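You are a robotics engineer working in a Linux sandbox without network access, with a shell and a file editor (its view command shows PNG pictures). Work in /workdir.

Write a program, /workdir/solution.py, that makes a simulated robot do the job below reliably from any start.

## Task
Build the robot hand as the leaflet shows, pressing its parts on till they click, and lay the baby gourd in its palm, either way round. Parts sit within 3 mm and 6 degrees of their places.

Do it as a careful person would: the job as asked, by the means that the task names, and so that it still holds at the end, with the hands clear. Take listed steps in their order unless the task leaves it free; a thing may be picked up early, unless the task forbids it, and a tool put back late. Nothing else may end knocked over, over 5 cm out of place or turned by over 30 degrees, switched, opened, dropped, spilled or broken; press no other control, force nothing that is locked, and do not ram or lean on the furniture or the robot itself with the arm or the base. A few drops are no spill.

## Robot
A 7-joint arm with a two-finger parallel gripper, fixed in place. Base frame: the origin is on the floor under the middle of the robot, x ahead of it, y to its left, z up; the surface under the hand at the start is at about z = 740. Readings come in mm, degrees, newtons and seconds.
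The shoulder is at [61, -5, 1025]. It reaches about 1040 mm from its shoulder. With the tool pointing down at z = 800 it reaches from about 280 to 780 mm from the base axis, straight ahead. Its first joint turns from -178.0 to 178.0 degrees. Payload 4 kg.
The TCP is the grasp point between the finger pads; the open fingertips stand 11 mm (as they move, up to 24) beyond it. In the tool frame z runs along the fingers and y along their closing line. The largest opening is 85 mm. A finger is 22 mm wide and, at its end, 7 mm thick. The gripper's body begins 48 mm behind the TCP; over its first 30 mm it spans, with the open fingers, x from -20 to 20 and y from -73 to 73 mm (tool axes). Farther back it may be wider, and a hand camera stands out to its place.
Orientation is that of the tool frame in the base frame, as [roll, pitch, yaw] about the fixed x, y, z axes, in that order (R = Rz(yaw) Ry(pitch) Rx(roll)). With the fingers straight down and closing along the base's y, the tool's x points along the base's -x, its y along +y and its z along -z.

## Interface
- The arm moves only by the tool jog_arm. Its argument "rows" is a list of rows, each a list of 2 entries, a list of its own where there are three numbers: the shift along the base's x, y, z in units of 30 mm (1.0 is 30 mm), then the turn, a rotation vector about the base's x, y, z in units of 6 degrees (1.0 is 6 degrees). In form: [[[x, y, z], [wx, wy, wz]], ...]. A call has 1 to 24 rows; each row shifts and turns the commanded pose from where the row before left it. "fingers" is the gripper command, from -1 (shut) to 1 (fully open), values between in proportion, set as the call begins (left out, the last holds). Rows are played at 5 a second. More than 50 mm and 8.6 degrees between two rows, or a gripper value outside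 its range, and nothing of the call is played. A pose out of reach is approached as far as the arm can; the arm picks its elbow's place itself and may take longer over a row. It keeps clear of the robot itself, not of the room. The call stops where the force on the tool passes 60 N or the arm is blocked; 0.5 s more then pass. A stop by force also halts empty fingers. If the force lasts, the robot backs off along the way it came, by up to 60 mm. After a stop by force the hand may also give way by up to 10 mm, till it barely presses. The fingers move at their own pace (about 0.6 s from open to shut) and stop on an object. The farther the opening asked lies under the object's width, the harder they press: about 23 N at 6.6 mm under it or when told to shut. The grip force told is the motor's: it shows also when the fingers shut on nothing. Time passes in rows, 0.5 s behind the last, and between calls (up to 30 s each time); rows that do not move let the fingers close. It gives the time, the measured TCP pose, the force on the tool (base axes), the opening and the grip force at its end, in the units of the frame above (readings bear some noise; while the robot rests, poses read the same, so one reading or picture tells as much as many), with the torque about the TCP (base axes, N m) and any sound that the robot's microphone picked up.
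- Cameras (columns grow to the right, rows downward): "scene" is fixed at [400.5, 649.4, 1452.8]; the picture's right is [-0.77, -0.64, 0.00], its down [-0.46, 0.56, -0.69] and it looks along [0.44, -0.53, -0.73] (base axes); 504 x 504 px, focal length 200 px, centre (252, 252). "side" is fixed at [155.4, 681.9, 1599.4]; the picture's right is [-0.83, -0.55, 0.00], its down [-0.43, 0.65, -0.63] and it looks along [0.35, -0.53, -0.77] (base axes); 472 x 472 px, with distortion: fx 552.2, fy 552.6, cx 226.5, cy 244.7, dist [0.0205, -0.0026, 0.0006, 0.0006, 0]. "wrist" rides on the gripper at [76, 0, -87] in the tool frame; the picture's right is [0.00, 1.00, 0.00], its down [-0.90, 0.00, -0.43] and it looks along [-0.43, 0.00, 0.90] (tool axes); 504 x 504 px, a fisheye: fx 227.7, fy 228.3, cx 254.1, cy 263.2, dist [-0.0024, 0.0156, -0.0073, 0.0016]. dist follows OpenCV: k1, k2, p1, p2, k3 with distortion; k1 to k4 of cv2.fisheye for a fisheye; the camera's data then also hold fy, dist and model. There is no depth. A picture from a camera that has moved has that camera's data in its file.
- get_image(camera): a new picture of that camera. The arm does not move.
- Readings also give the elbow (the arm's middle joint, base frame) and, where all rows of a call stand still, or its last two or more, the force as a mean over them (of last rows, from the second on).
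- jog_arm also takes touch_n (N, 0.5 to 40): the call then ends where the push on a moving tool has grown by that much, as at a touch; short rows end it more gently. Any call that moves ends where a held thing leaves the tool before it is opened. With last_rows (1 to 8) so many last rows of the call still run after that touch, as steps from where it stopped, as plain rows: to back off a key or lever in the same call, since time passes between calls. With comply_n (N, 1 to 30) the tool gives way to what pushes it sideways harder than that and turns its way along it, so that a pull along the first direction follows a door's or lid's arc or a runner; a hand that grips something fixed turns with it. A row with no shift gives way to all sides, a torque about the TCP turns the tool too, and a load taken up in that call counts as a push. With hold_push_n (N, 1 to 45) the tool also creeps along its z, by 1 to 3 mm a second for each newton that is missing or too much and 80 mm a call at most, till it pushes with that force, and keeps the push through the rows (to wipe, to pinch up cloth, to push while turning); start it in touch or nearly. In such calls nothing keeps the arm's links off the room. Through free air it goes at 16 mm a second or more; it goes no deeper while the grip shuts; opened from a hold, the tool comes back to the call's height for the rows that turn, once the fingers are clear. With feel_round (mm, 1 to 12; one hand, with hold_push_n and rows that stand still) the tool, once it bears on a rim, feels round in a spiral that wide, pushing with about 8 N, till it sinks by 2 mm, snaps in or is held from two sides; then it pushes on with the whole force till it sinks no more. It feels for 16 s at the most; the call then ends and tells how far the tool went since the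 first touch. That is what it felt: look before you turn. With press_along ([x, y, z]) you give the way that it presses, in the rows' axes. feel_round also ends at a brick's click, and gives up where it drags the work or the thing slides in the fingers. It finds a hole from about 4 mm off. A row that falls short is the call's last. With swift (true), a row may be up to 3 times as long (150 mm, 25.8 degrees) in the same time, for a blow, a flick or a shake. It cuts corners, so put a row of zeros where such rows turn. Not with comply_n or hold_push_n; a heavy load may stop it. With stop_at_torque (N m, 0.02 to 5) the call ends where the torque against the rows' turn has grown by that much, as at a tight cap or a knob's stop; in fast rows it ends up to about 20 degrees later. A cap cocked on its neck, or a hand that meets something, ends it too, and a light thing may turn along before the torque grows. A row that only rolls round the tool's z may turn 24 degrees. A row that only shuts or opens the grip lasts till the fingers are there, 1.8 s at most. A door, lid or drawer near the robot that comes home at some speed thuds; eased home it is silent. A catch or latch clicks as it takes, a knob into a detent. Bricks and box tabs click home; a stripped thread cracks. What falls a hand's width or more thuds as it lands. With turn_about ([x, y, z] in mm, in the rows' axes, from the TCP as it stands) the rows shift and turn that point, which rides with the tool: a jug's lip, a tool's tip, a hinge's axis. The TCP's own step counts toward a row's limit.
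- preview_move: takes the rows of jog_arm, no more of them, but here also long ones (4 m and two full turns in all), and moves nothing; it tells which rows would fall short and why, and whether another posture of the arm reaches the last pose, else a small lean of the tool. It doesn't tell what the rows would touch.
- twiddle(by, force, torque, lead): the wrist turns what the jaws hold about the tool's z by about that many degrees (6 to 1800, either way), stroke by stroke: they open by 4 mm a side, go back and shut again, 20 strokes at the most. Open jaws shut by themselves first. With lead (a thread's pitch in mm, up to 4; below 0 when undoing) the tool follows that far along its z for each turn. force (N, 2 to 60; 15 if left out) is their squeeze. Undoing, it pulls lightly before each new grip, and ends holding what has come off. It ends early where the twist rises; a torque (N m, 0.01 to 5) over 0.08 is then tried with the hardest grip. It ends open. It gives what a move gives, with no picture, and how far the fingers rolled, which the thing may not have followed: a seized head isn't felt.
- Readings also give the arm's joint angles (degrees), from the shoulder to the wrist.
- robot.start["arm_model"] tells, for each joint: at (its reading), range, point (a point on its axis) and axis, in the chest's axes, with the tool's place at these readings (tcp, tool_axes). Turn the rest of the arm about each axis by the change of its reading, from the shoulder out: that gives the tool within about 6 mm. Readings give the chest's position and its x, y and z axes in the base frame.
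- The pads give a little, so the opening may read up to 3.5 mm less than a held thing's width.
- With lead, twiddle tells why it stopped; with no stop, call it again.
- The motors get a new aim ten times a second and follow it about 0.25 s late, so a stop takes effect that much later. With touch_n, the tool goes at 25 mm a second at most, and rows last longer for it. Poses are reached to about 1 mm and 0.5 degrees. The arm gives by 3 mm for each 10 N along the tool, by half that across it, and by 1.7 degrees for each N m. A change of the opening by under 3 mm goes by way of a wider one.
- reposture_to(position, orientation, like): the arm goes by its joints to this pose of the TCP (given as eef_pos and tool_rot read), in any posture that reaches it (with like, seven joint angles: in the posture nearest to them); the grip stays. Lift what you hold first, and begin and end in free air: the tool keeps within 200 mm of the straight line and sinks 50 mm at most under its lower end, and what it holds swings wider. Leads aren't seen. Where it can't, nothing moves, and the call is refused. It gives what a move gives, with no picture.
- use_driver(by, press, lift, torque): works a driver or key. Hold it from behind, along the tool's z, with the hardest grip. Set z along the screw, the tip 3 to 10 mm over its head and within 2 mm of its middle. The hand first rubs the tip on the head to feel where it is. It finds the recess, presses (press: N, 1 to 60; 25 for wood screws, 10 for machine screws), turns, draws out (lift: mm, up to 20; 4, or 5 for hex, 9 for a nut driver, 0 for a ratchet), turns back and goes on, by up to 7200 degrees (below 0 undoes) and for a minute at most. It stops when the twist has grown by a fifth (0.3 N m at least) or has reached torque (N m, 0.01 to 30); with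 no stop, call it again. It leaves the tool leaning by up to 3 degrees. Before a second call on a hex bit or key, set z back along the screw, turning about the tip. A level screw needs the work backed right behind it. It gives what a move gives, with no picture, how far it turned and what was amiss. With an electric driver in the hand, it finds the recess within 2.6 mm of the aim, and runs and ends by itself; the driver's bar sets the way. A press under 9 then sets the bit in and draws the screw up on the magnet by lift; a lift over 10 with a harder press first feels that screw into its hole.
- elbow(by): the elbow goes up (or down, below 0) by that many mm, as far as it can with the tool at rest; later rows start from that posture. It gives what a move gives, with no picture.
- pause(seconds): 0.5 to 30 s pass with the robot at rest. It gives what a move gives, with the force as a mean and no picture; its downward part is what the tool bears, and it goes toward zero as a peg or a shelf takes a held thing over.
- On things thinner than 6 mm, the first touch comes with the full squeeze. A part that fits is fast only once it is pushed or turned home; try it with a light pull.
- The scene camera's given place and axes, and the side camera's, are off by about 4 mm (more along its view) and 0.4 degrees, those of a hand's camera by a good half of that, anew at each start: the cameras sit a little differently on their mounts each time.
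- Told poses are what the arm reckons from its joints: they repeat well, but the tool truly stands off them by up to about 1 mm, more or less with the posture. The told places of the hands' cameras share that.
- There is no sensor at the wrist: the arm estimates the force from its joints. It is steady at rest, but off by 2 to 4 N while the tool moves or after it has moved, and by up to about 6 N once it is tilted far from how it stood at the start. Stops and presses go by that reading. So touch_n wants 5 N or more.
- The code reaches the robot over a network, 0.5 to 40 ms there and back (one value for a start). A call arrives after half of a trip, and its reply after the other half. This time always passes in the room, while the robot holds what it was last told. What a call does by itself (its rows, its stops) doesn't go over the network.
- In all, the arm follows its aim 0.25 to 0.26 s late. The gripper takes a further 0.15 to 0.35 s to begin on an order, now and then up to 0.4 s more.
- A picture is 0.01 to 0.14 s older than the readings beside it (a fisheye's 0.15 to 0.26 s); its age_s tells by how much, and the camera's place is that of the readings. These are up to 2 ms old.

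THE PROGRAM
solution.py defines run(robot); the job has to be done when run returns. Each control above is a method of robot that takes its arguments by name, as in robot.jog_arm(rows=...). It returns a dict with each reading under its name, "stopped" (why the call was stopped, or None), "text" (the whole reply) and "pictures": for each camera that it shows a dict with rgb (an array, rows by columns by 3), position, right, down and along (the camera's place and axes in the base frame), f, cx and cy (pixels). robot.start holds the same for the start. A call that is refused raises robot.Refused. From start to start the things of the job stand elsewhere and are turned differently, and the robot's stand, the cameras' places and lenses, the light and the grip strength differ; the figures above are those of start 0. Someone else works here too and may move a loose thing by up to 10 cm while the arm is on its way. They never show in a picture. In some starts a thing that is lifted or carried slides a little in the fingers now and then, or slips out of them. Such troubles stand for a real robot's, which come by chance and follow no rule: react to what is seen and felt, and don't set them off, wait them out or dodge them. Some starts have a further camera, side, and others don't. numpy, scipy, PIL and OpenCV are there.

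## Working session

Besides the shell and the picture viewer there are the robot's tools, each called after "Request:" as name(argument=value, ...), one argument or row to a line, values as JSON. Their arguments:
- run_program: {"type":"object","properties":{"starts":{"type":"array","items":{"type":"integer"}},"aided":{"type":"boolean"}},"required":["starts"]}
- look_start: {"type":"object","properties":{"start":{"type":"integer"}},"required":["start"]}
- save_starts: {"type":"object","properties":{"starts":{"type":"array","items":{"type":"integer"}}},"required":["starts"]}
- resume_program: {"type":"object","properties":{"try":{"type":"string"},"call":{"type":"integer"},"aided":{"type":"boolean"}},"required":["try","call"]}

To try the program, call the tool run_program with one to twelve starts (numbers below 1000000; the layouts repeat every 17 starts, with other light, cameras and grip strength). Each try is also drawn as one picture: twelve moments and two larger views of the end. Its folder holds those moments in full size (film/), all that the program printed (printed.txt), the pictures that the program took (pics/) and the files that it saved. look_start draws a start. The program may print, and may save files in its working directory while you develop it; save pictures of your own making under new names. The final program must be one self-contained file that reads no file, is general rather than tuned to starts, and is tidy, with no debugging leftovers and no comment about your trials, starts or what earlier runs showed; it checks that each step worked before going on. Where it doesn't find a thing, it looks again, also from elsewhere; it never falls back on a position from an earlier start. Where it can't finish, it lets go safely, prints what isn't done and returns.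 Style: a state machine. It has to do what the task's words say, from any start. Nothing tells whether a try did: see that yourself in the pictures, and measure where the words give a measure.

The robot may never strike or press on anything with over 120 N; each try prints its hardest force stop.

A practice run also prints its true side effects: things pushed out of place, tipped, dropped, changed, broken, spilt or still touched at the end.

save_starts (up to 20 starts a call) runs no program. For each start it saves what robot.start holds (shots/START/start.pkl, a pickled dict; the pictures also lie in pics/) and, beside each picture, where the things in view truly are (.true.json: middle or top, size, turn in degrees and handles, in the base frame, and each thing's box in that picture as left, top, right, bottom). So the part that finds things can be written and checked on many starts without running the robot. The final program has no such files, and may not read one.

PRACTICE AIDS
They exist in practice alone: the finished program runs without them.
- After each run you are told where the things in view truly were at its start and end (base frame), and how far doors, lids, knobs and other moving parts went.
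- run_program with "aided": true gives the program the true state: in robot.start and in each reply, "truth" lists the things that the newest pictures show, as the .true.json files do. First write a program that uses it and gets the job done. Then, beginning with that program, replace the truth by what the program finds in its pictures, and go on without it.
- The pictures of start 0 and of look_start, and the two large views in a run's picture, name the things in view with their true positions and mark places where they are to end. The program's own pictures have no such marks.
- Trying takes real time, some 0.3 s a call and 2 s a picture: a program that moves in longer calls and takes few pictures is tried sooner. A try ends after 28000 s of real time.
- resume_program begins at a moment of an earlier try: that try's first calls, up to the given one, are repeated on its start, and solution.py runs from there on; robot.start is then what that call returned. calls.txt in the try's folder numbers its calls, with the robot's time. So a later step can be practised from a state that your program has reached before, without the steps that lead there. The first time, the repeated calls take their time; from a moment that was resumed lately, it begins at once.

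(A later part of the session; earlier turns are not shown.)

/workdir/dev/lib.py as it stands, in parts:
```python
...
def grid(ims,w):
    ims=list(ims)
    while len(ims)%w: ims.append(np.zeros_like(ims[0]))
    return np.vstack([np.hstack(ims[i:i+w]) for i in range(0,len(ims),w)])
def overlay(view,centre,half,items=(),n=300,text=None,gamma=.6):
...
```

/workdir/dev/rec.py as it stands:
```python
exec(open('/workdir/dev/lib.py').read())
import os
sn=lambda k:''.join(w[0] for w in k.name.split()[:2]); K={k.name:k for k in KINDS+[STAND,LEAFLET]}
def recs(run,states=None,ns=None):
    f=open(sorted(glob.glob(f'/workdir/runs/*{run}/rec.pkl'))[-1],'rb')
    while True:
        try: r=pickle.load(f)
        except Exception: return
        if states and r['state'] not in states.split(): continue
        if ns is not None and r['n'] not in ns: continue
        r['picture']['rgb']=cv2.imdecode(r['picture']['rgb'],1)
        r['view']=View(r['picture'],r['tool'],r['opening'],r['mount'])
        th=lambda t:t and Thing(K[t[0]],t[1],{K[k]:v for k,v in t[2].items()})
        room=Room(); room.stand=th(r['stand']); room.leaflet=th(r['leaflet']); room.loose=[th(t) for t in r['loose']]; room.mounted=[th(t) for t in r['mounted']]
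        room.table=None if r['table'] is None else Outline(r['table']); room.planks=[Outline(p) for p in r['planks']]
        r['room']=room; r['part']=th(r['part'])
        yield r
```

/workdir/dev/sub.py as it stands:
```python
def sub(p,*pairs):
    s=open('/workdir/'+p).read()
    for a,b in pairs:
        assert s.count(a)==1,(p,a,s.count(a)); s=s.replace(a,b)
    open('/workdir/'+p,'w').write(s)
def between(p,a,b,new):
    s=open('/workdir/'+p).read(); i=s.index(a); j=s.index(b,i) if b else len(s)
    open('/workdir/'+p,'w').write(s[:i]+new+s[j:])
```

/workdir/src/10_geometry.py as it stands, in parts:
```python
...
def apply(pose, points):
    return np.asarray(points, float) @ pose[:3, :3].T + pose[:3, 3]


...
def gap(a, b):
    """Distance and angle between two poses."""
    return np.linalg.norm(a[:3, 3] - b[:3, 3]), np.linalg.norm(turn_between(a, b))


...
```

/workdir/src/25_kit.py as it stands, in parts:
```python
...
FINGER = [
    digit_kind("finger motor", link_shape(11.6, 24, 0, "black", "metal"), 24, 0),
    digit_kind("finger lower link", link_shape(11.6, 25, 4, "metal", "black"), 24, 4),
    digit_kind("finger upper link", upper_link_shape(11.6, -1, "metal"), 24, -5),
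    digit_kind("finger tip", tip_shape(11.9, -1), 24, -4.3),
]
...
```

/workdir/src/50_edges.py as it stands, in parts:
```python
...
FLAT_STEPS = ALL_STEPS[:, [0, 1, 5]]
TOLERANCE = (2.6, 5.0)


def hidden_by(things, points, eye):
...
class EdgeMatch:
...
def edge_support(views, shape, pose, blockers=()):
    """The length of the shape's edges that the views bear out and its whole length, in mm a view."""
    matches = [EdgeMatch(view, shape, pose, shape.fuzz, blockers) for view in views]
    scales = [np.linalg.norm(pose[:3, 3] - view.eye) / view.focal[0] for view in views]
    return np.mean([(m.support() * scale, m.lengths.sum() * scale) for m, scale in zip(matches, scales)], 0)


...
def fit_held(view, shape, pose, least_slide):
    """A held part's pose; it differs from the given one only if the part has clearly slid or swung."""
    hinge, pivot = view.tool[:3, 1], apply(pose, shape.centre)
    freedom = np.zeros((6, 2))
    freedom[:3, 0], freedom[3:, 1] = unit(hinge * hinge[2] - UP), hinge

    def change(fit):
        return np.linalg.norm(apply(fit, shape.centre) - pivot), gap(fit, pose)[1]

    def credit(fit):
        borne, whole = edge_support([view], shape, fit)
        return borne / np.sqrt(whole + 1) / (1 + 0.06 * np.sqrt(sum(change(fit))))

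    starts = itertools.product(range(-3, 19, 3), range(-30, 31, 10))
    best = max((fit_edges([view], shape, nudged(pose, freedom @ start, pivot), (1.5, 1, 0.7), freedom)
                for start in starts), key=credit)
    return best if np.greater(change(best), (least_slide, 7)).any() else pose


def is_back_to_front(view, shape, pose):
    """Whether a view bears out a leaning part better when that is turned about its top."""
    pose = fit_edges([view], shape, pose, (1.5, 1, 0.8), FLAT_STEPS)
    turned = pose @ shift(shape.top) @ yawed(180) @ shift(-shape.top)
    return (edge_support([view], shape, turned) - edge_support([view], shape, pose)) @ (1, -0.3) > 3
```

```bash
cd /workdir && cat dev/lib.py && sed -n 1,193p src/25_kit.py
```

```text
import glob,pickle,json,time,sys
for _f in sorted(glob.glob('/workdir/src/*.py')): exec(compile(open(_f).read(),_f,'exec'))
np.set_printoptions(precision=2,suppress=True,linewidth=170)
def posed(l):
    T=shift(l['eef_pos']); T[:3,:3]=Rotation.from_euler('xyz',l['tool_rot'],degrees=True).as_matrix(); return T
def grid(ims,w):
    ims=list(ims)
    while len(ims)%w: ims.append(np.zeros_like(ims[0]))
    return np.vstack([np.hstack(ims[i:i+w]) for i in range(0,len(ims),w)])
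def overlay(view,centre,half,items=(),n=300,text=None,gamma=.6):
    c=view.project(np.array(centre,float)); r=half*view.focal[0]/np.linalg.norm(centre-view.eye); s=-n/2/r if view.fisheye else n/2/r
    M=np.array([[s,0,n/2-s*c[0]],[0,s,n/2-s*c[1]]])
    im=cv2.warpAffine(view.rgb[...,::-1],M,(n,n),flags=cv2.INTER_CUBIC); im=(255*(im/255.)**gamma).astype(np.uint8)
    for k,(shape,pose) in enumerate(items):
        i=shape.visible_edges(apply(inverse(pose),view.eye))
        for sg in (-.25,.25):
          for p in view.project(apply(pose,shape.edge_points[i]+sg*shape.edge_spans[i])):
            x,y=np.round(M@[*p,1]).astype(int)
            if 0<=x<n and 0<=y<n: im[y,x]=[(0,255,0),(0,0,255),(255,0,0)][k%3]
    if text: cv2.putText(im,text,(3,13),0,.42,(255,0,0),1,cv2.LINE_AA)
    return im
def load(s,run=None):
    f=sorted(glob.glob(f'/workdir/runs/{run or "01[012]"}_start{s}/out.pkl'))[-1]
    return pickle.load(open(f,'rb'))
def views_of(d,name,mount=CAMERA_MOUNT): return [View(o['picture'],o['tool'],o['opening'],mount) for o in d['out'] if o['name'] in name.split()]
def truths(d):
    seen={}
    for o in d['out']:
        t=o['truth']; t=t['things'] if isinstance(t,dict) else t
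        for x in t or []: seen[(x['name'],round(x['centre'][0]/4),round(x['centre'][1]/4))]=x
    return list(seen.values())
# ---------------------------------------------------------------------------
# The kit. A part's frame has its origin in the middle of its underside and, once
# the part is mounted, the axes of the stand: x across the palm, y toward the fingers.
# ---------------------------------------------------------------------------

HALF_DEPTH, FOOT_HEIGHT, PEG_HEIGHT = 11.6, 8.0, 6.6
PLATE_TOP, PALM_TOP = 15.5, 52.0
PALM_MIDDLE = (0.0, 22.0)
FINGER_PEGS, THUMB_PEG = [(-44.0, 70.0), (0.0, 70.0), (44.0, 70.0)], (-22.0, -26.0)


def face_mark(half_x, side, low, high, colour):
    """A patch on a front or back face; low and high are its (distance from the middle, height)."""
    corners = [(x * half_x, side * y, z) for x, (y, z) in ((-1, low), (1, low), (1, high), (-1, high))]
    return corners, (0, side * (high[1] - low[1]), low[0] - high[0]), colour


THUMB_STRIPES = [face_mark(11.5, side, (12.1, 1), (12.1, 7), "orange") for side in (-1, 1)]


def link_shape(half_x, height, lean, colour, hub_colour, marks=()):
    knee, top = rectangle(half_x, HALF_DEPTH, FOOT_HEIGHT), rectangle(half_x, HALF_DEPTH, height, y=lean)
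    solids = [Solid(box(half_x, HALF_DEPTH, 0, FOOT_HEIGHT), colour), Solid(knee + top, colour),
              Solid(box(half_x - 5.9, 4, height, height + PEG_HEIGHT, y=lean), "metal")]
    hubs = [([(side * (half_x + 0.5), lean / 2 + y, 15.3 + z) for y, z in 7.1 * ring(12)], (side, 0, 0), hub_colour)
            for side in (-1, 1)]
    socket = (rectangle(half_x - 5.1, 4.8, -0.1), -UP, "black")
    return Shape(solids, [*hubs, socket, *marks])


def upper_link_shape(half_x, way, hub_colour, marks=()):
    sensor = face_mark(0.65 * half_x, way, (12.4, 9), (16.1, 20), "pale")
    return link_shape(half_x, 23, 5 * way, "grey", hub_colour, [sensor, *marks])


def tip_shape(half_x, way, marks=()):
    sections = [(0, 1.0, 11.85, 0, 0.45), (8, 1.0, 11.85, 0, 0.45), (19, 0.98, 11.4, 2.9, 0.55),
                (26, 0.82, 9.95, 5.9, 0.65), (30, 0.61, 7.6, 6.6, 0.75), (32, 0.28, 3.4, 5.0, 0.75)]
    circle = ring(16) / abs(ring(16)).max()
    corners = [(x * width * half_x, y * half_y + way * lean, z) for z, width, half_y, lean, power in sections
               for x, y in np.sign(circle) * abs(circle) ** power]
    sensor = face_mark(0.64 * half_x, way, (13.4, 9), (15.2, 21), "pale")
    return Shape([Solid(corners, "black", round_=True)], [sensor, *marks])


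def board_shape():
    chips = [(rectangle(4, 4, 3.0, 25 * i, 9 * j), UP, "black") for i in (-1, 1) for j in (-1, 1)]
    return Shape([Solid(box(35.4, 17.3, 0, 2.4), "green"), Solid(box(9, 9, 2.4, 17.2), "metal")], chips)


def cover_shape():
    return Shape([Solid(box(35.4, 17.4, 0, 4), "metal"), Solid(box(41.9, 22.8, 4, 7.7), "metal"),
                  Solid(box(22.6, 4.7, 7.7, 16.6), "metal")], spacing=4.0)


def pad_shape():
    return Shape([Solid(prism(37.9, [(0, 0), (side * 21.9, 0), (side * 21.9, 22.2), (0, 13.5)]), "pale")
                  for side in (-1, 1)], spacing=4.0)


def gourd_shape():
    """The origin is its centre of mass, and the stem is at +x."""
    sections = [(-69, 8), (-65, 16.6), (-56, 24.3), (-40, 26.2), (-15, 25.7), (10, 24.3),
                (35, 22), (58, 22.6), (70, 18.9), (78, 9.5), (82, 4)]
    return Shape([Solid([(x, *(radius * p)) for x, radius in sections[first:last] for p in ring(12)], "green", True)
                  for first, last in ((0, 7), (6, 11))], spacing=6.0, fuzz=1.8)


def stand_shape():
    outline = [(-63.8, -18), (-50, -40.7), (36, -40.7), (63.8, 2), (63.8, 80), (59, 84.8), (-59, 84.8), (-63.8, 80)]
    solids = [Solid(box(79.7, 89.5, 0, PLATE_TOP), "grey"),
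              Solid([(x, y, z) for x, y in outline for z in (PLATE_TOP, PALM_TOP + 0.4)], "grey"),
              Solid(box(29.2, 3.25, PLATE_TOP, 64.3, y=-80.75), "metal"),
              Solid(box(8.5, 4, PALM_TOP + 0.4, PALM_TOP + PEG_HEIGHT, *THUMB_PEG), "metal")]
    solids += [Solid(box(6, 4, PALM_TOP + 0.4, PALM_TOP + PEG_HEIGHT, *peg), "metal") for peg in FINGER_PEGS]
    solids += [Solid([(x, y, 39.3 + z) for x, z in radius * ring(16) for y in ends], "metal", round_=True)
               for radius, ends in ((17.1, (-40.7, -64.7)), (22.7, (-64.7, -77.5)))]
    screws = [(-54, 33.5, 52.8), (-54, -8.4, 52.8), (54, 33.5, 52.8), (28, -28.5, 52.8),
              (-65, -76, 17.2), (65, -76, 17.2)]
    marks = [([(x + u, y + v, z) for u, v in 2.6 * ring(6)], UP, "metal") for x, y, z in screws]
    marks += [(rectangle(36, 18, PALM_TOP + 0.4, *PALM_MIDDLE), UP, "black")]
    return Shape(solids, marks, spacing=6.0, hollow=Solid(box(36, 18, 30, 100, *PALM_MIDDLE)))


def leaflet_shape():
    """The leaflet on its prop. The origin is the middle of its lower edge; it leans back along x."""
    return Shape([Solid([(x, y, z) for y in (-210, 210) for x, z in ((0, 0), (152, 264), (188, 0))], "paper")],
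                 spacing=14.0)


# Two opposite faces: the line across them, their distance, a point between them, how far
# past that point the fingertips may go (best first), and how much this grip is disliked.
Grip = namedtuple("Grip", "axis width point depths cost")


class Kind:
    """A sort of part. It is mounted in a grip of no cost, from its entry height above its seat.

    Its rests are the ways in which it can lie on the table, the right way up first. Let go at
    one of its rocking leans, which are about x and about y, it falls the right way up.
    """

    def __init__(self, name, shape, grips=(), entry=0.0, reversible=False, clicks=True,
                 rests=(np.eye(4),), rocking=(18, 18)):
        self.name, self.shape, self.grips, self.entry = name, shape, grips, entry
        self.reversible, self.clicks, self.rests, self.rocking = reversible, clicks, rests, rocking


def rolled(*angles):
    return [turn(angle, 0, 0) for angle in angles]


def digit_kind(name, shape, width, lean):
    """A part of a finger or the thumb, whose top stands off its foot by lean along y."""
    slant, depths = 2.8 * lean, (8, 5, 2, 0)
    grips = [Grip((1, 0, 0), width, (0, 0.4 * lean, 13), depths, 0),
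             Grip(turn(-slant, 0, 0)[:3, 1], 24 + abs(lean) / 4, (0, 0.55 * lean, 16), depths, 0.5),
             Grip((0, 0, 1), 32, (0, 0.7 * lean, 16), depths, 4)]
    rests = [np.eye(4), turn(0, 90, 0), turn(0, -90, 0), *rolled(slant + 90, slant - 90)]
    return Kind(name, shape, grips, entry=11, reversible=lean == 0, rests=rests)


BOARD = Kind("driver board", board_shape(), entry=25, reversible=True,
             rests=rolled(0, 119, -119, 180), rocking=(60, 70),
             grips=[Grip((1, 0, 0), 18, (0, 0, 11), (6, 3, 0), 0), Grip((0, 1, 0), 18, (0, 0, 11), (6, 3, 0), 0.5),
                    Grip((0, 1, 0), 35, (0, 0, 1), (7, 4, 1), 5), Grip((1, 0, 0), 71, (0, 0, 1), (7, 4, 1), 6)])
COVER = Kind("palm cover", cover_shape(), entry=7, reversible=True,
             rests=rolled(0, 90, -90, 154, -154, 180), rocking=(30, 76),
             grips=[Grip((0, 1, 0), 12, (0, 0, 13), (3, 1.5, 0, -1.5, -3), 0),
                    *(Grip((1, 0, 0), 46, (0, y, 13), (1, 0, -1, -2, -3), 1) for y in (-4, 4)),
                    Grip((0, 1, 0), 46, (0, 0, 6), (3, 0, -2, -4), 2), Grip((0, 1, 0), 44, (0, 0, 6), (8, 6, 4), 5),
                    Grip((1, 0, 0), 71, (0, 0, 1), (2.8,), 6), Grip((0, 0, 1), 17, (0, 0, 8), (4, 2), 6)])
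PAD = Kind("palm pad", pad_shape(), entry=13, reversible=True, clicks=False,
           rests=rolled(0, 90, -90, 180), rocking=(50, 70),
           grips=[Grip((0, 1, 0), 44, (0, 0, 12), (7, 4, 1, -2), 0), Grip((1, 0, 0), 76, (0, 0, 8), (5, 2, -1), 3),
                  Grip((0, 1, 0), 44, (0, 0, 6), (7, 4), 2)])
FINGER = [
    digit_kind("finger motor", link_shape(11.6, 24, 0, "black", "metal"), 24, 0),
    digit_kind("finger lower link", link_shape(11.6, 25, 4, "metal", "black"), 24, 4),
    digit_kind("finger upper link", upper_link_shape(11.6, -1, "metal"), 24, -5),
    digit_kind("finger tip", tip_shape(11.9, -1), 24, -4.3),
]
THUMB = [
    digit_kind("thumb motor", link_shape(14.7, 24, 0, "black", "orange", THUMB_STRIPES), 30, 0),
    digit_kind("thumb lower link", link_shape(14.7, 25, -4, "orange", "black"), 30, -4),
    digit_kind("thumb upper link", upper_link_shape(14.7, 1, "orange", THUMB_STRIPES), 30, 5),
    digit_kind("thumb tip", tip_shape(15.0, 1, THUMB_STRIPES), 30, 4.3),
]
GOURD = Kind("baby gourd", gourd_shape(), entry=70, clicks=False, rests=[turn(0, 2, 0)],
             grips=[Grip(turn(roll, 0, 0)[:3, 1], 49 - x / 8, (x, 0, 0), (5, 2), 0)
                    for roll in (-25, 0, 25) for x in (-22, 0, 22)])
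KINDS = [BOARD, COVER, PAD, *FINGER, *THUMB, GOURD]
MOTORS = [FINGER[0], THUMB[0]]
STAND, LEAFLET = Kind("stand", stand_shape()), Kind("leaflet", leaflet_shape())
PLANK_TOP = Shape([Solid(box(155, 105, -0.1, 0), "pale")], spacing=12.0)


# A seat is a pose in the stand's frame. Parts that stand on one another have the same pile.
Step = namedtuple("Step", "kind seat pile")


def leaflet_steps():
    steps = [Step(kind, shift(PALM_MIDDLE, z), PALM_MIDDLE) for kind, z in ((BOARD, 30.5), (COVER, 48), (PAD, 56))]
    for finger, thumb, outward, z in zip(FINGER, THUMB, (0, 0, 4, -1), (52, 76, 101, 124)):
        steps += [Step(thumb, shift(THUMB_PEG, z) @ shift(0, -outward, 0), THUMB_PEG)]
        steps += [Step(finger, shift(peg, z) @ shift(0, outward, 0), peg) for peg in FINGER_PEGS]
    return steps + [Step(GOURD, shift(PALM_MIDDLE, 95.5), PALM_MIDDLE)]


STEPS = leaflet_steps()


class Thing:
    """Something at a pose. Merits tell how well each kind explained the pictures of it."""

    def __init__(self, kind, pose, merits=None, step=None):
        self.kind, self.pose, self.merits, self.step = kind, pose, merits or {}, step
        self.inspected = False
        self.certain = False    # no other kind or pose explained the pictures nearly as well

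    @property
    def centre(self):
        return apply(self.pose, self.kind.shape.centre)

    @property
    def upright(self):
        return tilt_of(self.pose) < (8 if self.kind is GOURD else 3.5)

    @property
    def corners(self):
        return apply(self.pose, self.kind.shape.corners)
```

```bash
cd /workdir && cat > dev/t20.py <<'E'
exec(open('/workdir/dev/rec.py').read())
ims=[]
for run,ns in (('034_start46',None),('034_start50',None),('020_start26',None)):
    for r in recs(run,'present',ns):
        if r['part'].kind is not FINGER[3]: continue
        view=r['view']; shape=r['part'].kind.shape; pose=r['tool']@r['held']
        best=fit_held(view,shape,pose,2.6)
        c=apply(pose,shape.centre)
        ims+=[overlay(view,c,30,[],n=220,text=f"{run} {r['n']}",gamma=.45),overlay(view,c,30,[(shape,pose),(shape,best)],n=220,gamma=.45,text=str(np.round(r['held'][:3,1],1)))]
cv2.imwrite('/tmp/o.png',grid(ims,6))
E
python3 dev/t20.py
```

```text
(no output)
```

View /tmp/o.png

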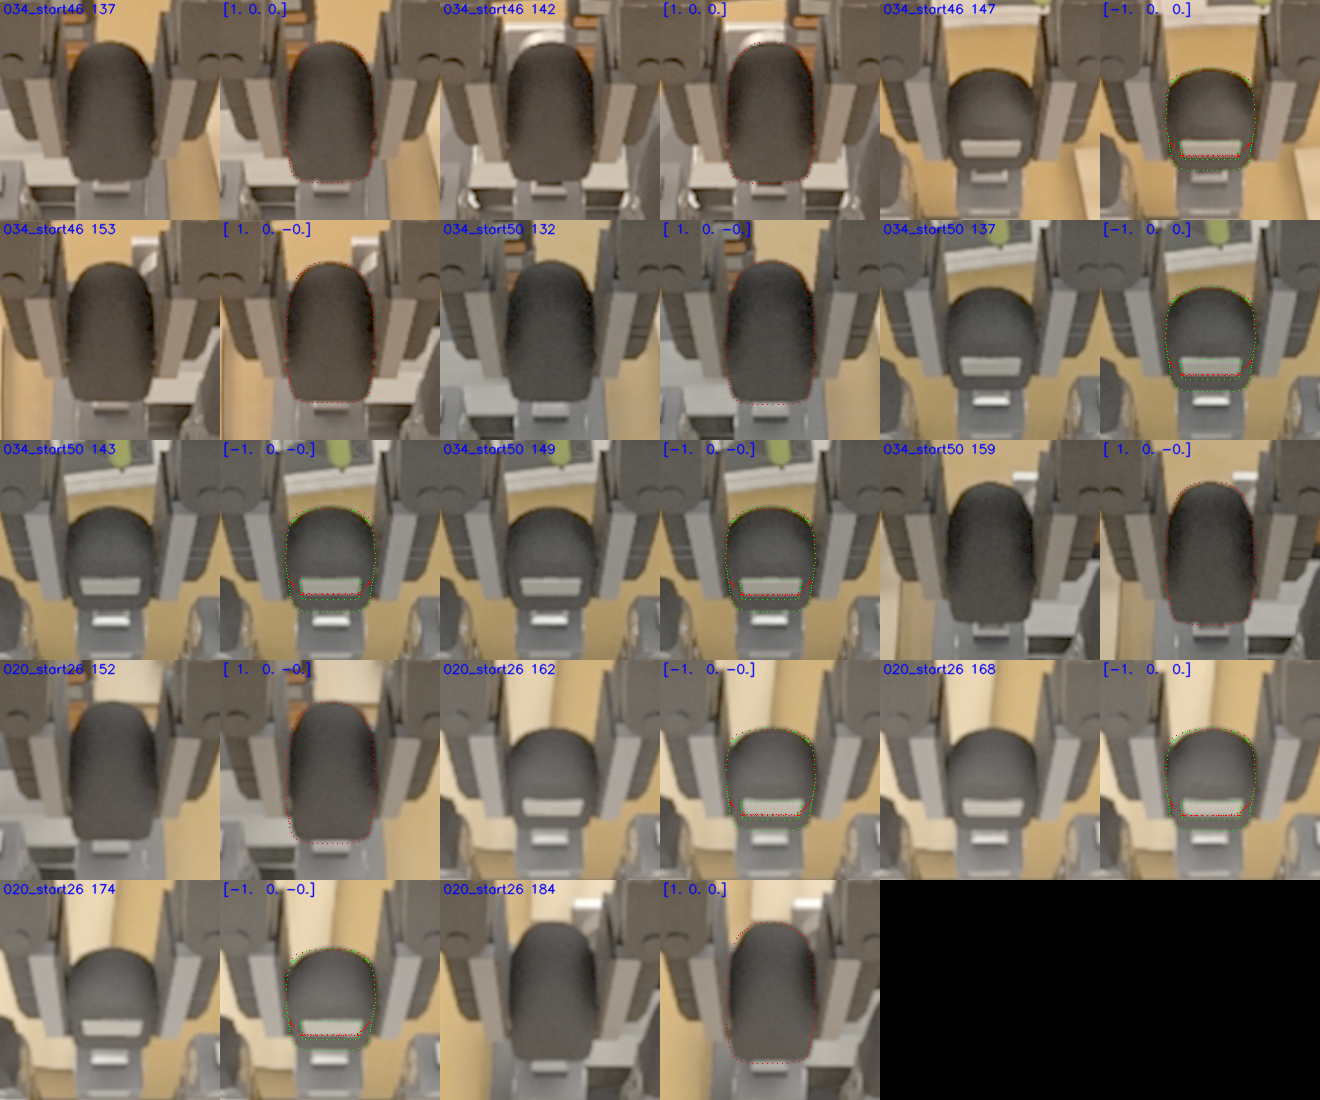

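```bash
cd /workdir && python3 - <<'E'
exec(open('dev/sub.py').read())
sub('src/50_edges.py',('''        borne, whole = edge_support([view], shape, fit)
        return borne / np.sqrt(whole + 1) / (1 + 0.06 * np.sqrt(sum(change(fit))))
''','''        (borne, whole), (slide, swing) = edge_support([view], shape, fit), change(fit)
        return borne / np.sqrt(whole + 1) / (1 + 0.06 * np.sqrt(slide + swing) + 0.3 * (swing > LEAST_SWING))
'''),('(least_slide, 7)','(least_slide, LEAST_SWING)'),('TOLERANCE = (2.6, 5.0)\n','TOLERANCE = (2.6, 5.0)\nLEAST_SWING = 7.0\n'))
E
cat > dev/t21.py <<'E'
exec(open('/workdir/dev/rec.py').read())
import collections
todo=collections.defaultdict(list)
for l in open('/tmp/a.txt').readlines()+open('/tmp/b.txt').readlines():
    a=l.split(); todo[a[0]].append(int(a[1]))
for run,ns in todo.items():
    for r in recs(run,'present',ns):
        view=r['view']; shape=r['part'].kind.shape; pose=r['tool']@r['held']
        best=fit_held(view,shape,pose,2.6)
        print(run[-7:],r['n'],sn(r['part'].kind),np.round(gap(best,pose),1),end=' | ')
E
python3 dev/t21.py
```

```text
start46 147 ft [0. 0.] | start47 127 fu [3.3 0.4] | start48 65 pc [2.8 0.7] | start48 88 fm [0. 0.] | start49 83 tl [3.  1.1] | start49 113 fu [2.9 1.9] | start50 137 ft [0. 0.] | start50 143 ft [0. 0.] | start50 149 ft [0. 0.] | start26 34 tm [8.5 4.2] | start34 36 pc [3.2 2.2] | start37 49 pp [3.6 1.2] | start38 34 pc [0. 0.] | start39 121 fu [3.5 1.6] | start40 46 pp [2.9 1. ] | start52 170 tt [0. 0.] | start52 176 tt [0. 0.] | start15 68 fm [4.7 0. ] | start15 98 fl [3.4 4.4] | start15 123 fu [3.4 1.7] | _start2 64 tm [3.4 1. ] | start23 31 db [2.7 2.1] | start24 47 pc [2.7 1.5] | start26 34 pc [0. 0.] | start26 40 pc [3.3 2.9] | start26 46 pc [0. 0.] | start26 162 ft [0. 0.]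 | start26 168 ft [0. 0.] | start26 174 ft [0. 0.] | start27 68 fm [8.6 1.2] | start27 137 fu [5.8 5.6] | 
```

```bash
cd /workdir && cat src/10_geometry.py src/60_recognise.py src/65_fallen.py
```

```text
import contextlib
import copy
import itertools
import re
from collections import Counter, namedtuple
from functools import lru_cache

import cv2
import numpy as np
from scipy import ndimage
from scipy.spatial import ConvexHull
from scipy.spatial.transform import Rotation

TABLE_Z = 740.0
PLANK_Z = TABLE_Z + 9.0
UP = np.array([0.0, 0.0, 1.0])


# ---------------------------------------------------------------------------
# Poses (4 x 4 matrices; mm and degrees)
# ---------------------------------------------------------------------------

def unit(v):
    v = np.asarray(v, float)
    return v / (np.linalg.norm(v, axis=-1, keepdims=True) + 1e-12)


def wrap(angle):
    return (angle + 180.0) % 360.0 - 180.0


def shift(*xyz):
    pose = np.eye(4)
    pose[:3, 3] = np.hstack(xyz)
    return pose


def turn(*rotvec):
    pose = np.eye(4)
    pose[:3, :3] = cv2.Rodrigues(np.radians(np.hstack(rotvec).astype(float)))[0]
    return pose


def yawed(angle):
    return turn(0, 0, angle)


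def frame(y_axis, z_axis, origin=(0, 0, 0)):
    """The pose with this y axis, and its z axis as near to the given one as can be."""
    y = unit(y_axis)
    x = unit(np.cross(y, z_axis))
    pose = shift(origin)
    pose[:3, :3] = np.column_stack([x, y, np.cross(x, y)])
    return pose


def inverse(pose):
    result = np.eye(4)
    result[:3, :3] = pose[:3, :3].T
    result[:3, 3] = -pose[:3, 3] @ pose[:3, :3]
    return result


def apply(pose, points):
    return np.asarray(points, float) @ pose[:3, :3].T + pose[:3, 3]


def turn_between(a, b):
    """The rotation vector, in base axes, that takes pose a to pose b."""
    return Rotation.from_matrix(b[:3, :3] @ a[:3, :3].T).as_rotvec(degrees=True)


def nudged(pose, step, pivot):
    """The pose turned by step[3:] about a point, then shifted by step[:3]."""
    return shift(pivot + step[:3]) @ turn(step[3:]) @ shift(-pivot) @ pose


def gap(a, b):
    """Distance and angle between two poses."""
    return np.linalg.norm(a[:3, 3] - b[:3, 3]), np.linalg.norm(turn_between(a, b))


def angle_between(a, b):
    return np.degrees(np.arccos(np.clip(unit(a) @ unit(b), -1, 1)))


def bearing(v):
    return np.degrees(np.arctan2(v[1], v[0]))


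def spread_out(places, distance, count):
    """The first so many of the places that keep a distance from each other."""
    chosen = []
    while len(places) and len(chosen) < count:
        chosen.append(places[0])
        places = places[np.linalg.norm(places - places[0], axis=1) > distance]
    return chosen


def tilt_of(pose):
    return angle_between(pose[:3, 2], UP)


# ---------------------------------------------------------------------------
# Telling what lies at a spot, and how
# ---------------------------------------------------------------------------

# How much each colour class in a picture speaks for a surface. Metal that faces sideways mirrors the table.
LIKENESS = {
    #          table  wood black  grey light orange green
    "black":  (-1.0, -1.0, 1.0, 0.5, -0.3, -0.3, -0.3),
    "grey":   (-1.0, -1.0, 0.5, 1.0, 0.4, -0.3, -0.5),
    "pale":   (-1.0, -0.5, -0.3, 0.8, 1.0, -0.5, -0.5),
    "metal":  (-1.0, -0.8, -0.3, 0.3, 1.0, -0.3, -0.3),
    "mirror": (0.0, 0.0, -0.3, 0.3, 0.7, -0.3, 0.0),
    "orange": (-1.0, -1.0, -0.5, -0.5, -0.5, 1.2, -0.5),
    "green":  (-1.0, -1.0, -0.3, -0.3, -0.3, -0.5, 1.0),
    "paper":  (-9.0, -3.0, 1.0, 1.0, 1.0, 1.0, 1.0),
}
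SURFACES = list(LIKENESS)


@lru_cache(maxsize=None)
def skin_of(shape, stride):
    """Every so many points of a shape's faces, with their areas and the numbers of their surfaces."""
    surfaces = np.array([SURFACES.index(colour) for colour in shape.skin_colours[::stride]])
    return np.float32(shape.skin[::stride]), np.float32(shape.skin_areas[::stride] * stride), surfaces


def cast(points, eye, level):
    """Where the sight lines through the points meet a level plane."""
    return eye + (points - eye) * (eye[2] - level) / np.maximum(eye[2] - points[..., 2:], 20)


def unexplained(view, grid, level, room, known):
    """The colour classes on a level plane; blank where known things show, or the floor."""
    telling = grid.footprint(cast(np.insert(room.table.corners, 2, TABLE_Z, axis=1), view.eye, level))
    for thing in known:
        telling &= ~grid.footprint(cast(thing.corners, view.eye, level), 15 if thing.kind is LEAFLET else 1.5)
    return view.classes(grid.points(level)) * telling[..., None]


class Spot:
    """What some views show round a place, besides the known things."""

    def __init__(self, views, centre, half, cell, room, known):
        self.views, self.level, self.grid = views, centre[2], Grid(centre, half, cell)
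        likeness = np.float32(list(LIKENESS.values()))
        self.evidence = [(likeness @ unexplained(view, self.grid, self.level, room, known).reshape(-1, 7).T).ravel()
                         for view in views]

    def scores(self, shape, poses, steps=((0, 0),), stride=1):
        """The area that bears out the shape less that against it, for each pose and shift in cells."""
        skin, areas, surfaces = skin_of(shape, stride)
        poses = np.float32(poses)
        points = skin @ poses[:, :3, :3].transpose(0, 2, 1) + poses[:, None, :3, 3]
        areas = areas @ poses[:, :3, :3].transpose(0, 2, 1)
        mirrors = (surfaces == SURFACES.index("metal")) & (unit(areas)[..., 2] < 0.6)
        layers = np.where(mirrors, SURFACES.index("mirror"), surfaces) * self.grid.size ** 2
        offsets = np.array(steps) @ (1, self.grid.size)
        total = np.zeros((len(poses), len(offsets)))
        for view, evidence in zip(self.views, self.evidence):
            sight = np.float32(view.eye) - points
            facing = np.einsum("pni,pni->pn", sight, areas)
            pose_ids, point_ids = np.nonzero(facing > 0)
            drop = np.maximum(sight[pose_ids, point_ids, 2], 20)
            weights = facing[pose_ids, point_ids] * (view.eye[2] - self.level) ** 2 / drop ** 3
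            cells = self.grid.cells(cast(points[pose_ids, point_ids], view.eye, self.level))
            weights *= ((cells >= 0) & (cells < self.grid.size)).all(1)
            index = layers[pose_ids, point_ids] + cells @ (1, self.grid.size)
            for k, offset in enumerate(offsets):
                total[:, k] += np.bincount(pose_ids, weights * evidence.take(index + offset, mode="clip"), len(poses))
        return total / len(self.views)

    def best_poses(self, shape, poses, count, pitch=3, span=2):
        """The likeliest few of the poses, each shifted to where it fits best, with their scores."""
        steps = pitch * np.array(list(itertools.product(range(-span, span + 1), repeat=2)))
        scores = self.scores(shape, poses, steps, stride=3)
        best = []
        for i in np.argsort(-scores.max(1)):
            if all(np.sum(poses[i][:3, :3] * pose[:3, :3]) < 2.6 for _, pose in best):
                best.append((scores[i].max(), shift(self.grid.cell * steps[scores[i].argmax()], 0) @ poses[i]))
            if len(best) == count:
                break
        return best


def resting_poses(kind, place, room):
    """Ways in which a part may lie at a place: on any of its faces, or leaning on a plank's edge."""
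    downhill = room.downhill(place, kind.shape.radius)
    leans = [np.eye(4)]
    if downhill is not None:
        leans += [turn(np.cross(UP, downhill) * rise / kind.shape.radius) for rise in (280, 560)]
    return [room.lowered(kind.shape, shift(place[:2], 0) @ lean @ yawed(yaw) @ rest @ shift(-kind.shape.centre))
            for lean in leans for rest in kind.rests for yaw in range(0, 180 if kind.reversible else 360, 15)]


def merit(spot, shape, pose):
    borne, whole = edge_support(spot.views, shape, pose)
    return spot.scores(shape, [pose])[0, 0] + 3.0 * (borne - 0.3 * whole)


def levelled(shape, pose):
    """The pose stood upright about the shape's centre."""
    return frame(pose[:3, 1] * (1, 1, 0), UP, apply(pose, shape.centre)) @ shift(-shape.centre)


def fit_resting(views, kind, guess, room):
    """Fits a part from a guess. Gives its pose, and a penalty if it could hardly rest like that."""
    shape = kind.shape
    pose = fit_edges(views, shape, guess, (3, 2, 1.5), FLAT_STEPS)
    pose = fit_edges(views, shape, pose, (1.5, 1.2, 1, 0.8))
    if kind is GOURD:
        return frame(np.cross(UP, pose[:3, 0]), pose[:3, 2], pose[:3, 3]), 0.0
    if tilt_of(pose) < (30 if room.is_even(apply(pose, shape.edge_points)) else 3):
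        return fit_edges(views, shape, room.lowered(shape, levelled(shape, pose)), (1.5, 1, 0.8), FLAT_STEPS), 0.0
    hovering = abs(room.lowered(shape, pose)[2, 3] - pose[2, 3])
    return pose, 20 * max(0, hovering - 2) + 5 * max(0, angle_between(pose[2, :3], guess[2, :3]) - 7)


def recognise(spot, seeds, room):
    """The thing that best explains a spot. The seeds give a place for each kind to be tried."""
    guesses = [(score, kind, pose) for kind, place in seeds.items()
               for score, pose in spot.best_poses(kind.shape, resting_poses(kind, place, room), 8)]
    guesses.sort(key=lambda guess: -guess[0])
    fits = []
    for _, kind, guess in guesses[:20]:
        pose, penalty = fit_resting(spot.views, kind, guess, room)
        penalty += 250 * (tilt_of(pose) > 45 and kind not in room.tumbled)
        fits.append((merit(spot, kind.shape, pose) - penalty, kind, pose))
    fits.sort(key=lambda fit: fit[0])
    thing = Thing(*fits[-1][1:], {kind: value for value, kind, _ in fits})
    alike = [thing.pose @ yawed(yaw) for yaw in (0, 180 * thing.kind.reversible)]
    thing.certain = not any(value > 0.97 * fits[-1][0] for value, kind, pose in fits
                            if kind is not thing.kind or min(gap(pose, other)[1] for other in alike) > 45)
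    recognise.fits = fits; thing.fits = fits
    return thing


def views_of_place(views, place, count=5):
    """The nearest views that show all round a place."""
    rim = place + np.insert(22 * ring(8), 2, 0, axis=1)
    return sorted((view for view in views if view.shows(rim).all()),
                  key=lambda view: np.linalg.norm(view.eye - place))[:count]


def filled_cells(views, grid, room):
    """The cells of a grid in which nearly all views agree that something unknown stands."""
    filled = np.zeros((grid.size, grid.size), bool)
    for level in TABLE_Z + np.array([8, 16, 25, 34]):
        seen = foreign = 0
        for view in views:
            classes = unexplained(view, grid, level, room, room.things)
            nearness = (300 / np.linalg.norm(grid.points(level) - view.eye, axis=-1)) ** 2
            seen, foreign = seen + classes.sum(-1) * nearness, foreign + classes[..., BLACK:].sum(-1) * nearness
        filled |= foreign > 0.7 * seen + 0.15
    for thing in room.things:
        filled &= ~grid.footprint(thing.corners, 4)
    return filled & (room.table.outside(grid.points(0)) < -6)


def find_parts(views, grid, room):
    """The things that the views show on the table within a grid, besides those that the room knows."""
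    filled = filled_cells(views, grid, room)
    found = []
    while (regions := grid.regions(filled, 12)) and len(found) < 40:
        region = regions[0]
        area = len(region) * grid.cell ** 2
        seeds = {kind: densest(region, kind.shape.radius) for kind in KINDS
                 if kind in FINGER + THUMB or area > 0.6 * kind.shape.radius ** 2}
        centre = np.append(np.mean(list(seeds.values()), 0), TABLE_Z + 20)
        near = views_of_place(views, centre)
        filled &= ~grid.footprint(seeds[FINGER[0]][None], 14)
        if len(near) < 2:
            continue
        half = max(np.linalg.norm(place - centre[:2]) + kind.shape.radius for kind, place in seeds.items()) + 25
        thing = recognise(Spot(near, centre, half, 1.0, room, room.things + found), seeds, room)
        if thing.merits[thing.kind] > 200:
            found.append(thing)
            filled &= ~grid.footprint(thing.corners, 8)
    return found


def presence(view, thing, room):
    """How well one view bears out a loose thing where it is believed to be: about 1 at best, below 0 if not at all."""
    shape = thing.kind.shape
    others = [other for other in (room.stand, room.leaflet, *room.mounted) if other is not thing]
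    spot = Spot([view], thing.centre, 1.6 * shape.radius, 1.5, room, others)
    score = spot.scores(shape, [thing.pose])[0, 0]
    spot.evidence = [abs(evidence) for evidence in spot.evidence]
    return (score + 20) / (spot.scores(shape, [thing.pose])[0, 0] + 20)


def confirm_pose(view, earlier_views, thing, room):
    """A thing's pose refined with one more view, or None if that view shows it to have moved."""
    shape, blockers = thing.kind.shape, [other for other in room.things if other is not thing]
    alone = fit_edges([view], shape, thing.pose, (3, 2, 1.5, 1), FLAT_STEPS, blockers)
    if (presence(view, thing, room) < 0.3 or np.greater(gap(alone, thing.pose), (3.5, 6)).any()
            or edge_share([view], shape, alone, blockers) < 0.5 * edge_share(earlier_views, shape, thing.pose, blockers)):
        return None
    return fit_edges([*earlier_views, view], shape, thing.pose, (1.5, 1, 0.8), FLAT_STEPS, blockers)


def update_room(views, grid, room):
    """Forgets the loose things that the views show to be gone, and adds those that are new."""
    def is_gone(thing):
        near = views_of_place(views, thing.centre, 3)
        return len(near) > 1 and np.mean([presence(view, thing, room) for view in near]) < -0.1

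    room.loose = [thing for thing in room.loose if not is_gone(thing)]
    found = find_parts(views, grid, room)
    room.loose += found
    return found


def densest(places, radius):
    """The middle of the thickest cluster, of about that radius, among the places."""
    some = places[::len(places) // 150 + 1]
    near = np.linalg.norm(some[:, None] - places, axis=2) < radius
    return places[near[near.sum(1).argmax()]].mean(0)


def map_table(views, room):
    """Finds the table, its planks, the leaflet and the stand in views from high up."""
    grid = Grid((450, 0), 1150, 4.0)
    classes = blended_classes(views, grid.points(PLANK_Z - 3))
    tables = grid.regions(classes[..., TABLE] + classes[..., WOOD] > 0.6, 20)
    if not tables:
        return
    room.table = Outline(tables[0])
    inside = room.table.outside(grid.points(0)) < -8
    room.planks = [find_plank(views, places) for places in grid.regions(inside & (classes[..., WOOD] > 0.5), 16)
                   if len(places) > 1000]
    dark = classes[..., BLACK] + classes[..., GREY]
    for places in grid.regions(cv2.blur(classes[..., LIGHT] * inside, (15, 15)) > 0.4, 80)[:1]:
        room.leaflet = find_leaflet(views, places, room)
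        inside &= ~grid.footprint(room.leaflet.corners)
    for places in grid.regions(cv2.blur(dark * inside, (25, 25)) > 0.55, 40)[:1]:
        room.place_stand(find_stand(views, places.mean(0), room))


def find_plank(views, places):
    centre, (width, height), angle = cv2.minAreaRect(np.float32(places))
    pose = shift(centre, PLANK_Z) @ yawed(angle + 90 * (height > width))
    pose = fit_edges(views, PLANK_TOP, pose, (16, 12, 8, 5, 3, 3), FLAT_STEPS)
    return Outline(apply(pose, PLANK_TOP.corners)[:, :2])


def find_leaflet(views, places, room):
    shape, centre = LEAFLET.shape, np.append(places.mean(0), TABLE_Z)
    spot = Spot(views, centre, 600, 4.0, room, [])
    poses = [shift(centre) @ yawed(bearing(centre) + yaw) @ shift(-120, 0, 0) for yaw in range(-60, 61, 3)]
    pose = spot.best_poses(shape, poses, 1, pitch=4, span=9)[0][1]
    pose = spot.best_poses(shape, [pose @ yawed(yaw) for yaw in range(-6, 7)], 1, pitch=1, span=6)[0][1]
    return Thing(LEAFLET, fit_edges(views, shape, pose, (12, 8, 5, 3), FLAT_STEPS))


def find_stand(views, place, room):
    shape = STAND.shape
    spot = Spot(views, np.append(place, TABLE_Z + 30), 200, 2.0, room, [])
    guesses = spot.best_poses(shape, [shift(place, TABLE_Z) @ yawed(yaw) for yaw in range(0, 360, 6)], 4, 2, 7)
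    poses = [fit_edges(views, shape, pose, (8, 6, 4, 3, 2), FLAT_STEPS) for _, pose in guesses]
    return max(poses, key=lambda pose: edge_support(views, shape, pose)[0])


def calibrate(views, pose, blockers=()):
    """The wrist camera's mount and the stand's pose that together fit views of it from all round."""
    mount, drift = CAMERA_MOUNT, np.zeros(9)
    stiffness = np.array([0.1, 0.1, 0.1, 3, 3, 3, 300, 300, 300])
    for reach in (4, 3, 2, 1.5, 1, 0.8, 0.8):
        pivot = pose[:3, 3]
        normal, pull = np.diag(stiffness), -stiffness * drift
        for view in views:
            view.remount(mount)
            match = EdgeMatch(view, STAND.shape, pose, reach, blockers)
            to_base = np.kron(np.eye(2), view.tool[:3, :3])
            rows = np.hstack([match.jacobian(pivot) @ FLAT_STEPS, -match.jacobian(view.eye) @ to_base])
            normal = normal + rows.T * match.weights() @ rows
            pull = pull + rows.T * match.weights() @ match.offsets
        step = np.linalg.solve(normal, pull)
        drift[3:] += step[3:]
        pose, mount = nudged(pose, FLAT_STEPS @ step[:3], pivot), nudged(mount, step[3:], mount[:3, 3])
    return mount, pose


# ---------------------------------------------------------------------------
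# Finding a part that has fallen onto the stand, where its colours don't stand out
# ---------------------------------------------------------------------------

EDGE_WAYS = 6


def without_known_edges(view, things):
    masked = copy.copy(view)
    masked.usable = view.usable.copy()
    for thing in things:
        shape = thing.kind.shape
        seen = shape.visible_edges(apply(inverse(thing.pose), view.eye))
        others = [other for other in things if other is not thing]
        seen = seen[~hidden_by(others, apply(thing.pose, shape.edge_points[seen]) + UP, view.eye)]
        ends = shape.edge_points[seen, None] + shape.edge_spans[seen, None] * [[-0.5], [0.5]]
        cv2.polylines(masked.usable, list(view.project(apply(thing.pose, ends)).round().astype(np.int32)), False, 0, 3)
    return masked


def edge_layers(view):
    """How clear an edge each pixel has, for each of the ways in which an edge may run."""
    right, down = (cv2.Sobel(view.tones, -1, *order, ksize=1) for order in ((1, 0), (0, 1)))
    angles = np.arange(EDGE_WAYS) * np.pi / EDGE_WAYS
    slopes = np.array([np.linalg.norm(down * np.cos(angle) - right * np.sin(angle), axis=2) for angle in angles])
    steepest = slopes.max(0) + 1e-3
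    crests = steepest > 0.8 * cv2.dilate(steepest, None)
    return np.float32(clarity_of(steepest, view.tones.mean(2)) * crests * (view.usable > 0) * (slopes / steepest) ** 4)


def edgy_places(views, layers, shape, room, count=6):
    """The places on and round the stand at which the views show the most edges."""
    ticks = np.mgrid[-108:109:4, -116:117:4, 8:110:4].reshape(3, -1).T
    places = apply(room.stand.pose, ticks)
    space = np.min([places[:, 2] - TABLE_Z] + [thing.kind.shape.outside(apply(inverse(thing.pose), places))
                                               for thing in room.things], 0)
    places = places[abs(space - shape.half_size.min() - 2) < 5]
    votes = seen = 0
    for view, layer in zip(views, layers):
        width = 0.5 * shape.radius * view.focal[0] / np.linalg.norm(room.stand.centre - view.eye)
        shown = view.shows(places) & ~hidden_by(room.things, places, view.eye)
        votes = votes + shown * np.sqrt(lookup(cv2.GaussianBlur(layer.max(0) ** 2, None, width), view.project(places)))
        seen = seen + shown
    return spread_out(places[np.argsort(-votes / (seen + 1))], 0.7 * shape.radius, count)


def poses_on_edges(views, layers, shape, place, room, count=5):
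    """The poses near a place, turned any way, whose edges fall best on those of the views."""
    turns = Rotation.random(3000, 0).as_matrix()
    steps = 0.18 * shape.radius * np.mgrid[-1.5:2, -1.5:2, -1:2].reshape(3, -1).T
    some = slice(None, None, len(shape.edge_points) // 120 + 1)
    scores = np.zeros((len(turns), len(steps)))
    for view, layer in zip(views, layers):
        if hidden_by(room.things, place[None], view.eye)[0]:
            continue
        sights = (view.eye - place) @ turns
        left, right = sights @ shape.edge_left[some].T > 0, sights @ shape.edge_right[some].T > 0
        turn_ids, edge_ids = np.nonzero(np.where(shape.edge_sharp[some], left | right, left ^ right))
        to_pixels = ((view.project(place + np.eye(3)) - view.project(place)).T @ turns)[turn_ids]
        points, spans = (np.einsum("nij,nj->ni", to_pixels, vectors[some][edge_ids])
                         for vectors in (shape.edge_points - shape.centre, shape.edge_spans))
        ways = np.rint(np.arctan2(spans[:, 1], spans[:, 0]) * EDGE_WAYS / np.pi).astype(int) % EDGE_WAYS
        strides, lengths = (1, layer.shape[2]), np.linalg.norm(spans, axis=1)
        index = ways * layer[0].size + np.rint(points).astype(int) @ strides
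        for k, offset in enumerate(np.rint(view.project(place + steps)).astype(int) @ strides):
            scores[:, k] += np.bincount(turn_ids, lengths * (layer.take(index + offset, mode="clip") - 0.15), len(turns))
    poses = []
    for i in np.argsort(-scores.max(1))[:count]:
        poses.append(frame(turns[i, :, 1], turns[i, :, 2], place + steps[scores[i].argmax()]) @ shift(-shape.centre))
    return poses


def find_fallen(views, kind, room):
    """A part of this kind that lies on or against the stand, if the views show one."""
    shape, blockers = kind.shape, [room.stand, *room.mounted]
    masked = [without_known_edges(view, room.things) for view in views]
    layers = [edge_layers(view) for view in masked]
    widened = [ndimage.gaussian_filter(ndimage.maximum_filter(layer, (1, size, size)), (0, size / 3, size / 3))
               for layer in layers for size in [2 * round(shape.radius / 14) + 1]]
    fits = []
    for place in edgy_places(views, layers, shape, room):
        for pose in poses_on_edges(views, widened, shape, place, room):
            pose = fit_edges(masked, shape, pose, np.geomspace(shape.radius / 7, shape.fuzz, 7), blockers=blockers)
            borne, whole = edge_support(masked, shape, pose, blockers)
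            if room.clearance(apply(pose, shape.skin)) > -3:
                fits.append((borne / (whole + shape.radius / 2), pose))
    share, pose = max(fits, key=lambda fit: fit[0], default=(0, None))
    find_fallen.fits = fits
    return Thing(kind, pose, {kind: share}) if share > 0.3 else None
```

```bash
cd /workdir && cat > dev/t20.py <<'E'
exec(open('/workdir/dev/rec.py').read())
ims=[]
for run,ns in (('034_start48',[88]),('020_start15',[98]),('030_start26',[34]),('020_start27',[137])):
    for r in recs(run,'present',ns):
        view=r['view']; shape=r['part'].kind.shape; pose=r['tool']@r['held']
        best=fit_held(view,shape,pose,2.6)
        LEAST_SWING=100; old=fit_held(view,shape,pose,0); LEAST_SWING=7
        c=apply(pose,shape.centre)
        ims+=[overlay(view,c,36,[],n=300,text=f"{run} {r['n']}",gamma=.45)]+[overlay(view,c,36,[(shape,p)],n=300,gamma=.45,text=t+str(np.round(gap(p,pose),1))) for t,p in (('plan',pose),('new',best),('old',old))]
cv2.imwrite('/tmp/o.png',grid(ims,4))
E
python3 dev/t20.py
```

```text
(no output)
```

View /tmp/o.png

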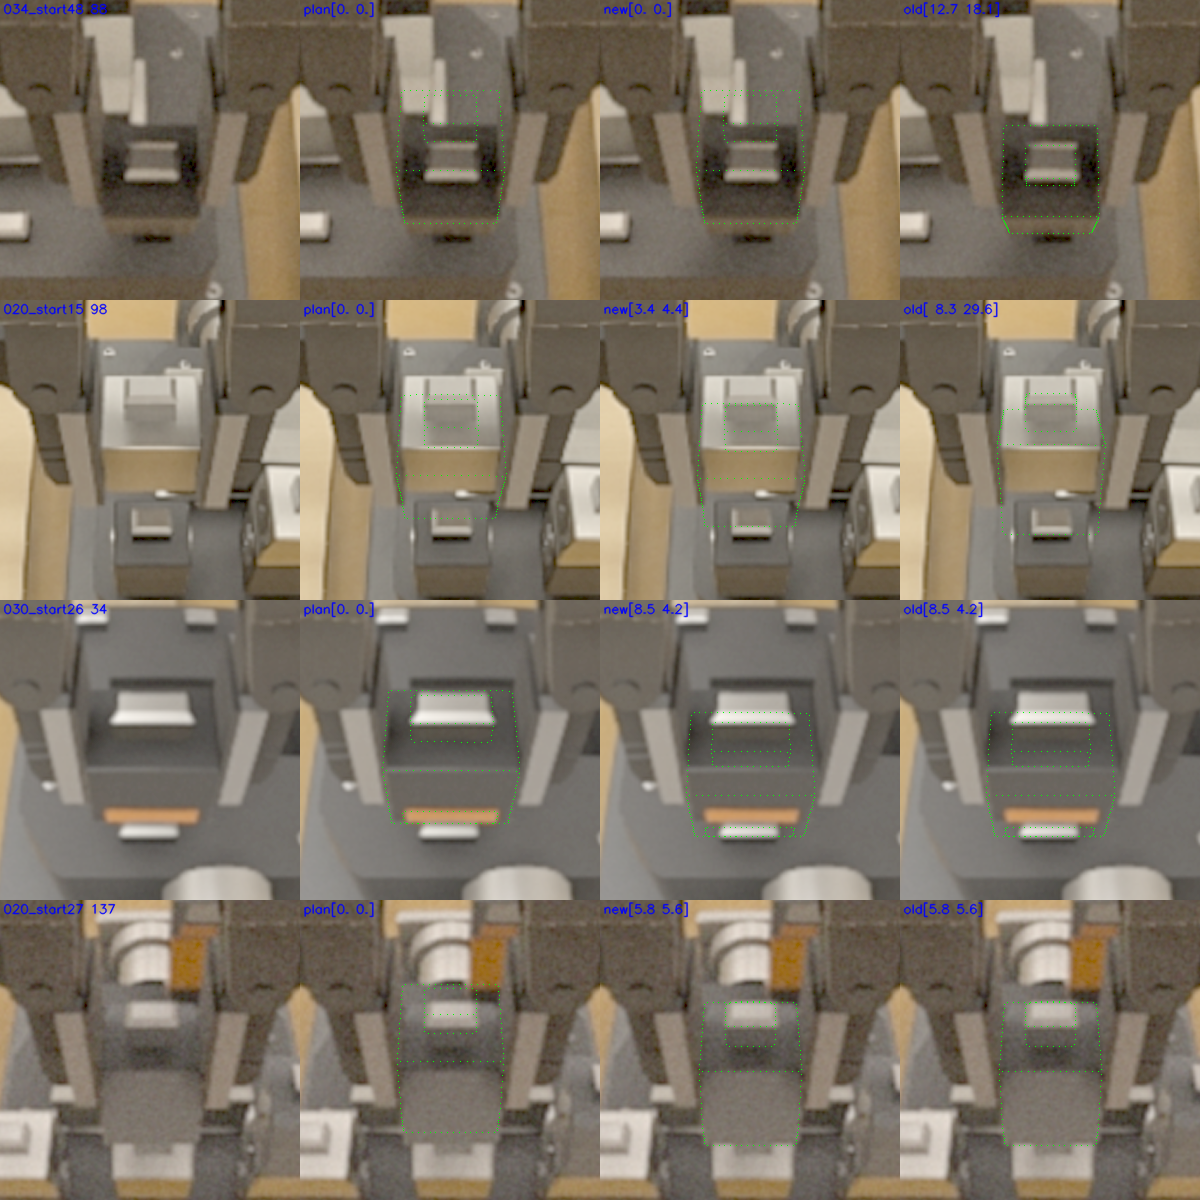

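```bash
cd /workdir && python3 - <<'E'
exec(open('dev/sub.py').read())
sub('src/50_edges.py',('''        return borne / np.sqrt(whole + 1) / (1 + 0.06 * np.sqrt(slide + swing) + 0.3 * (swing > LEAST_SWING))
''','''        is_odd = swing > max(LEAST_SWING, 2 * slide)
        return borne / np.sqrt(whole + 1) / (1 + 0.06 * np.sqrt(slide + swing) + 0.3 * is_odd)
'''))
E
python3 dev/t21.py; echo; cat > /tmp/t.py <<'E'
exec(open('/workdir/dev/rec.py').read())
for r in recs('020_start15','present',[98]):
    view=r['view']; shape=r['part'].kind.shape; pose=r['tool']@r['held']
    best=fit_held(view,shape,pose,2.6)
    print(is_back_to_front(view,shape,pose),is_back_to_front(view,shape,best))
E
python3 /tmp/t.py
```

```text
start46 147 ft [0. 0.] | start47 127 fu [3.3 0.4] | start48 65 pc [2.8 0.7] | start48 88 fm [12.7 18.1] | start49 83 tl [3.  1.1] | start49 113 fu [2.9 1.9] | start50 137 ft [0. 0.] | start50 143 ft [0. 0.] | start50 149 ft [0. 0.] | start26 34 tm [8.5 4.2] | start34 36 pc [3.2 2.2] | start37 49 pp [3.6 1.2] | start38 34 pc [0. 0.] | start39 121 fu [3.5 1.6] | start40 46 pp [2.9 1. ] | start52 170 tt [0. 0.] | start52 176 tt [0. 0.] | start15 68 fm [4.7 0. ] | start15 98 fl [3.4 4.4] | start15 123 fu [3.4 1.7] | _start2 64 tm [3.4 1. ] | start23 31 db [2.7 2.1] | start24 47 pc [2.7 1.5] | start26 34 pc [0. 0.] | start26 40 pc [3.3 2.9] | start26 46 pc [0. 0.] | start26 162 ft [0. 0.] | start26 168 ft [0. 0.] | start26 174 ft [0. 0.] | start27 68 fm [8.6 1.2] | start27 137 fu [5.8 5.6] | 
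False False
```

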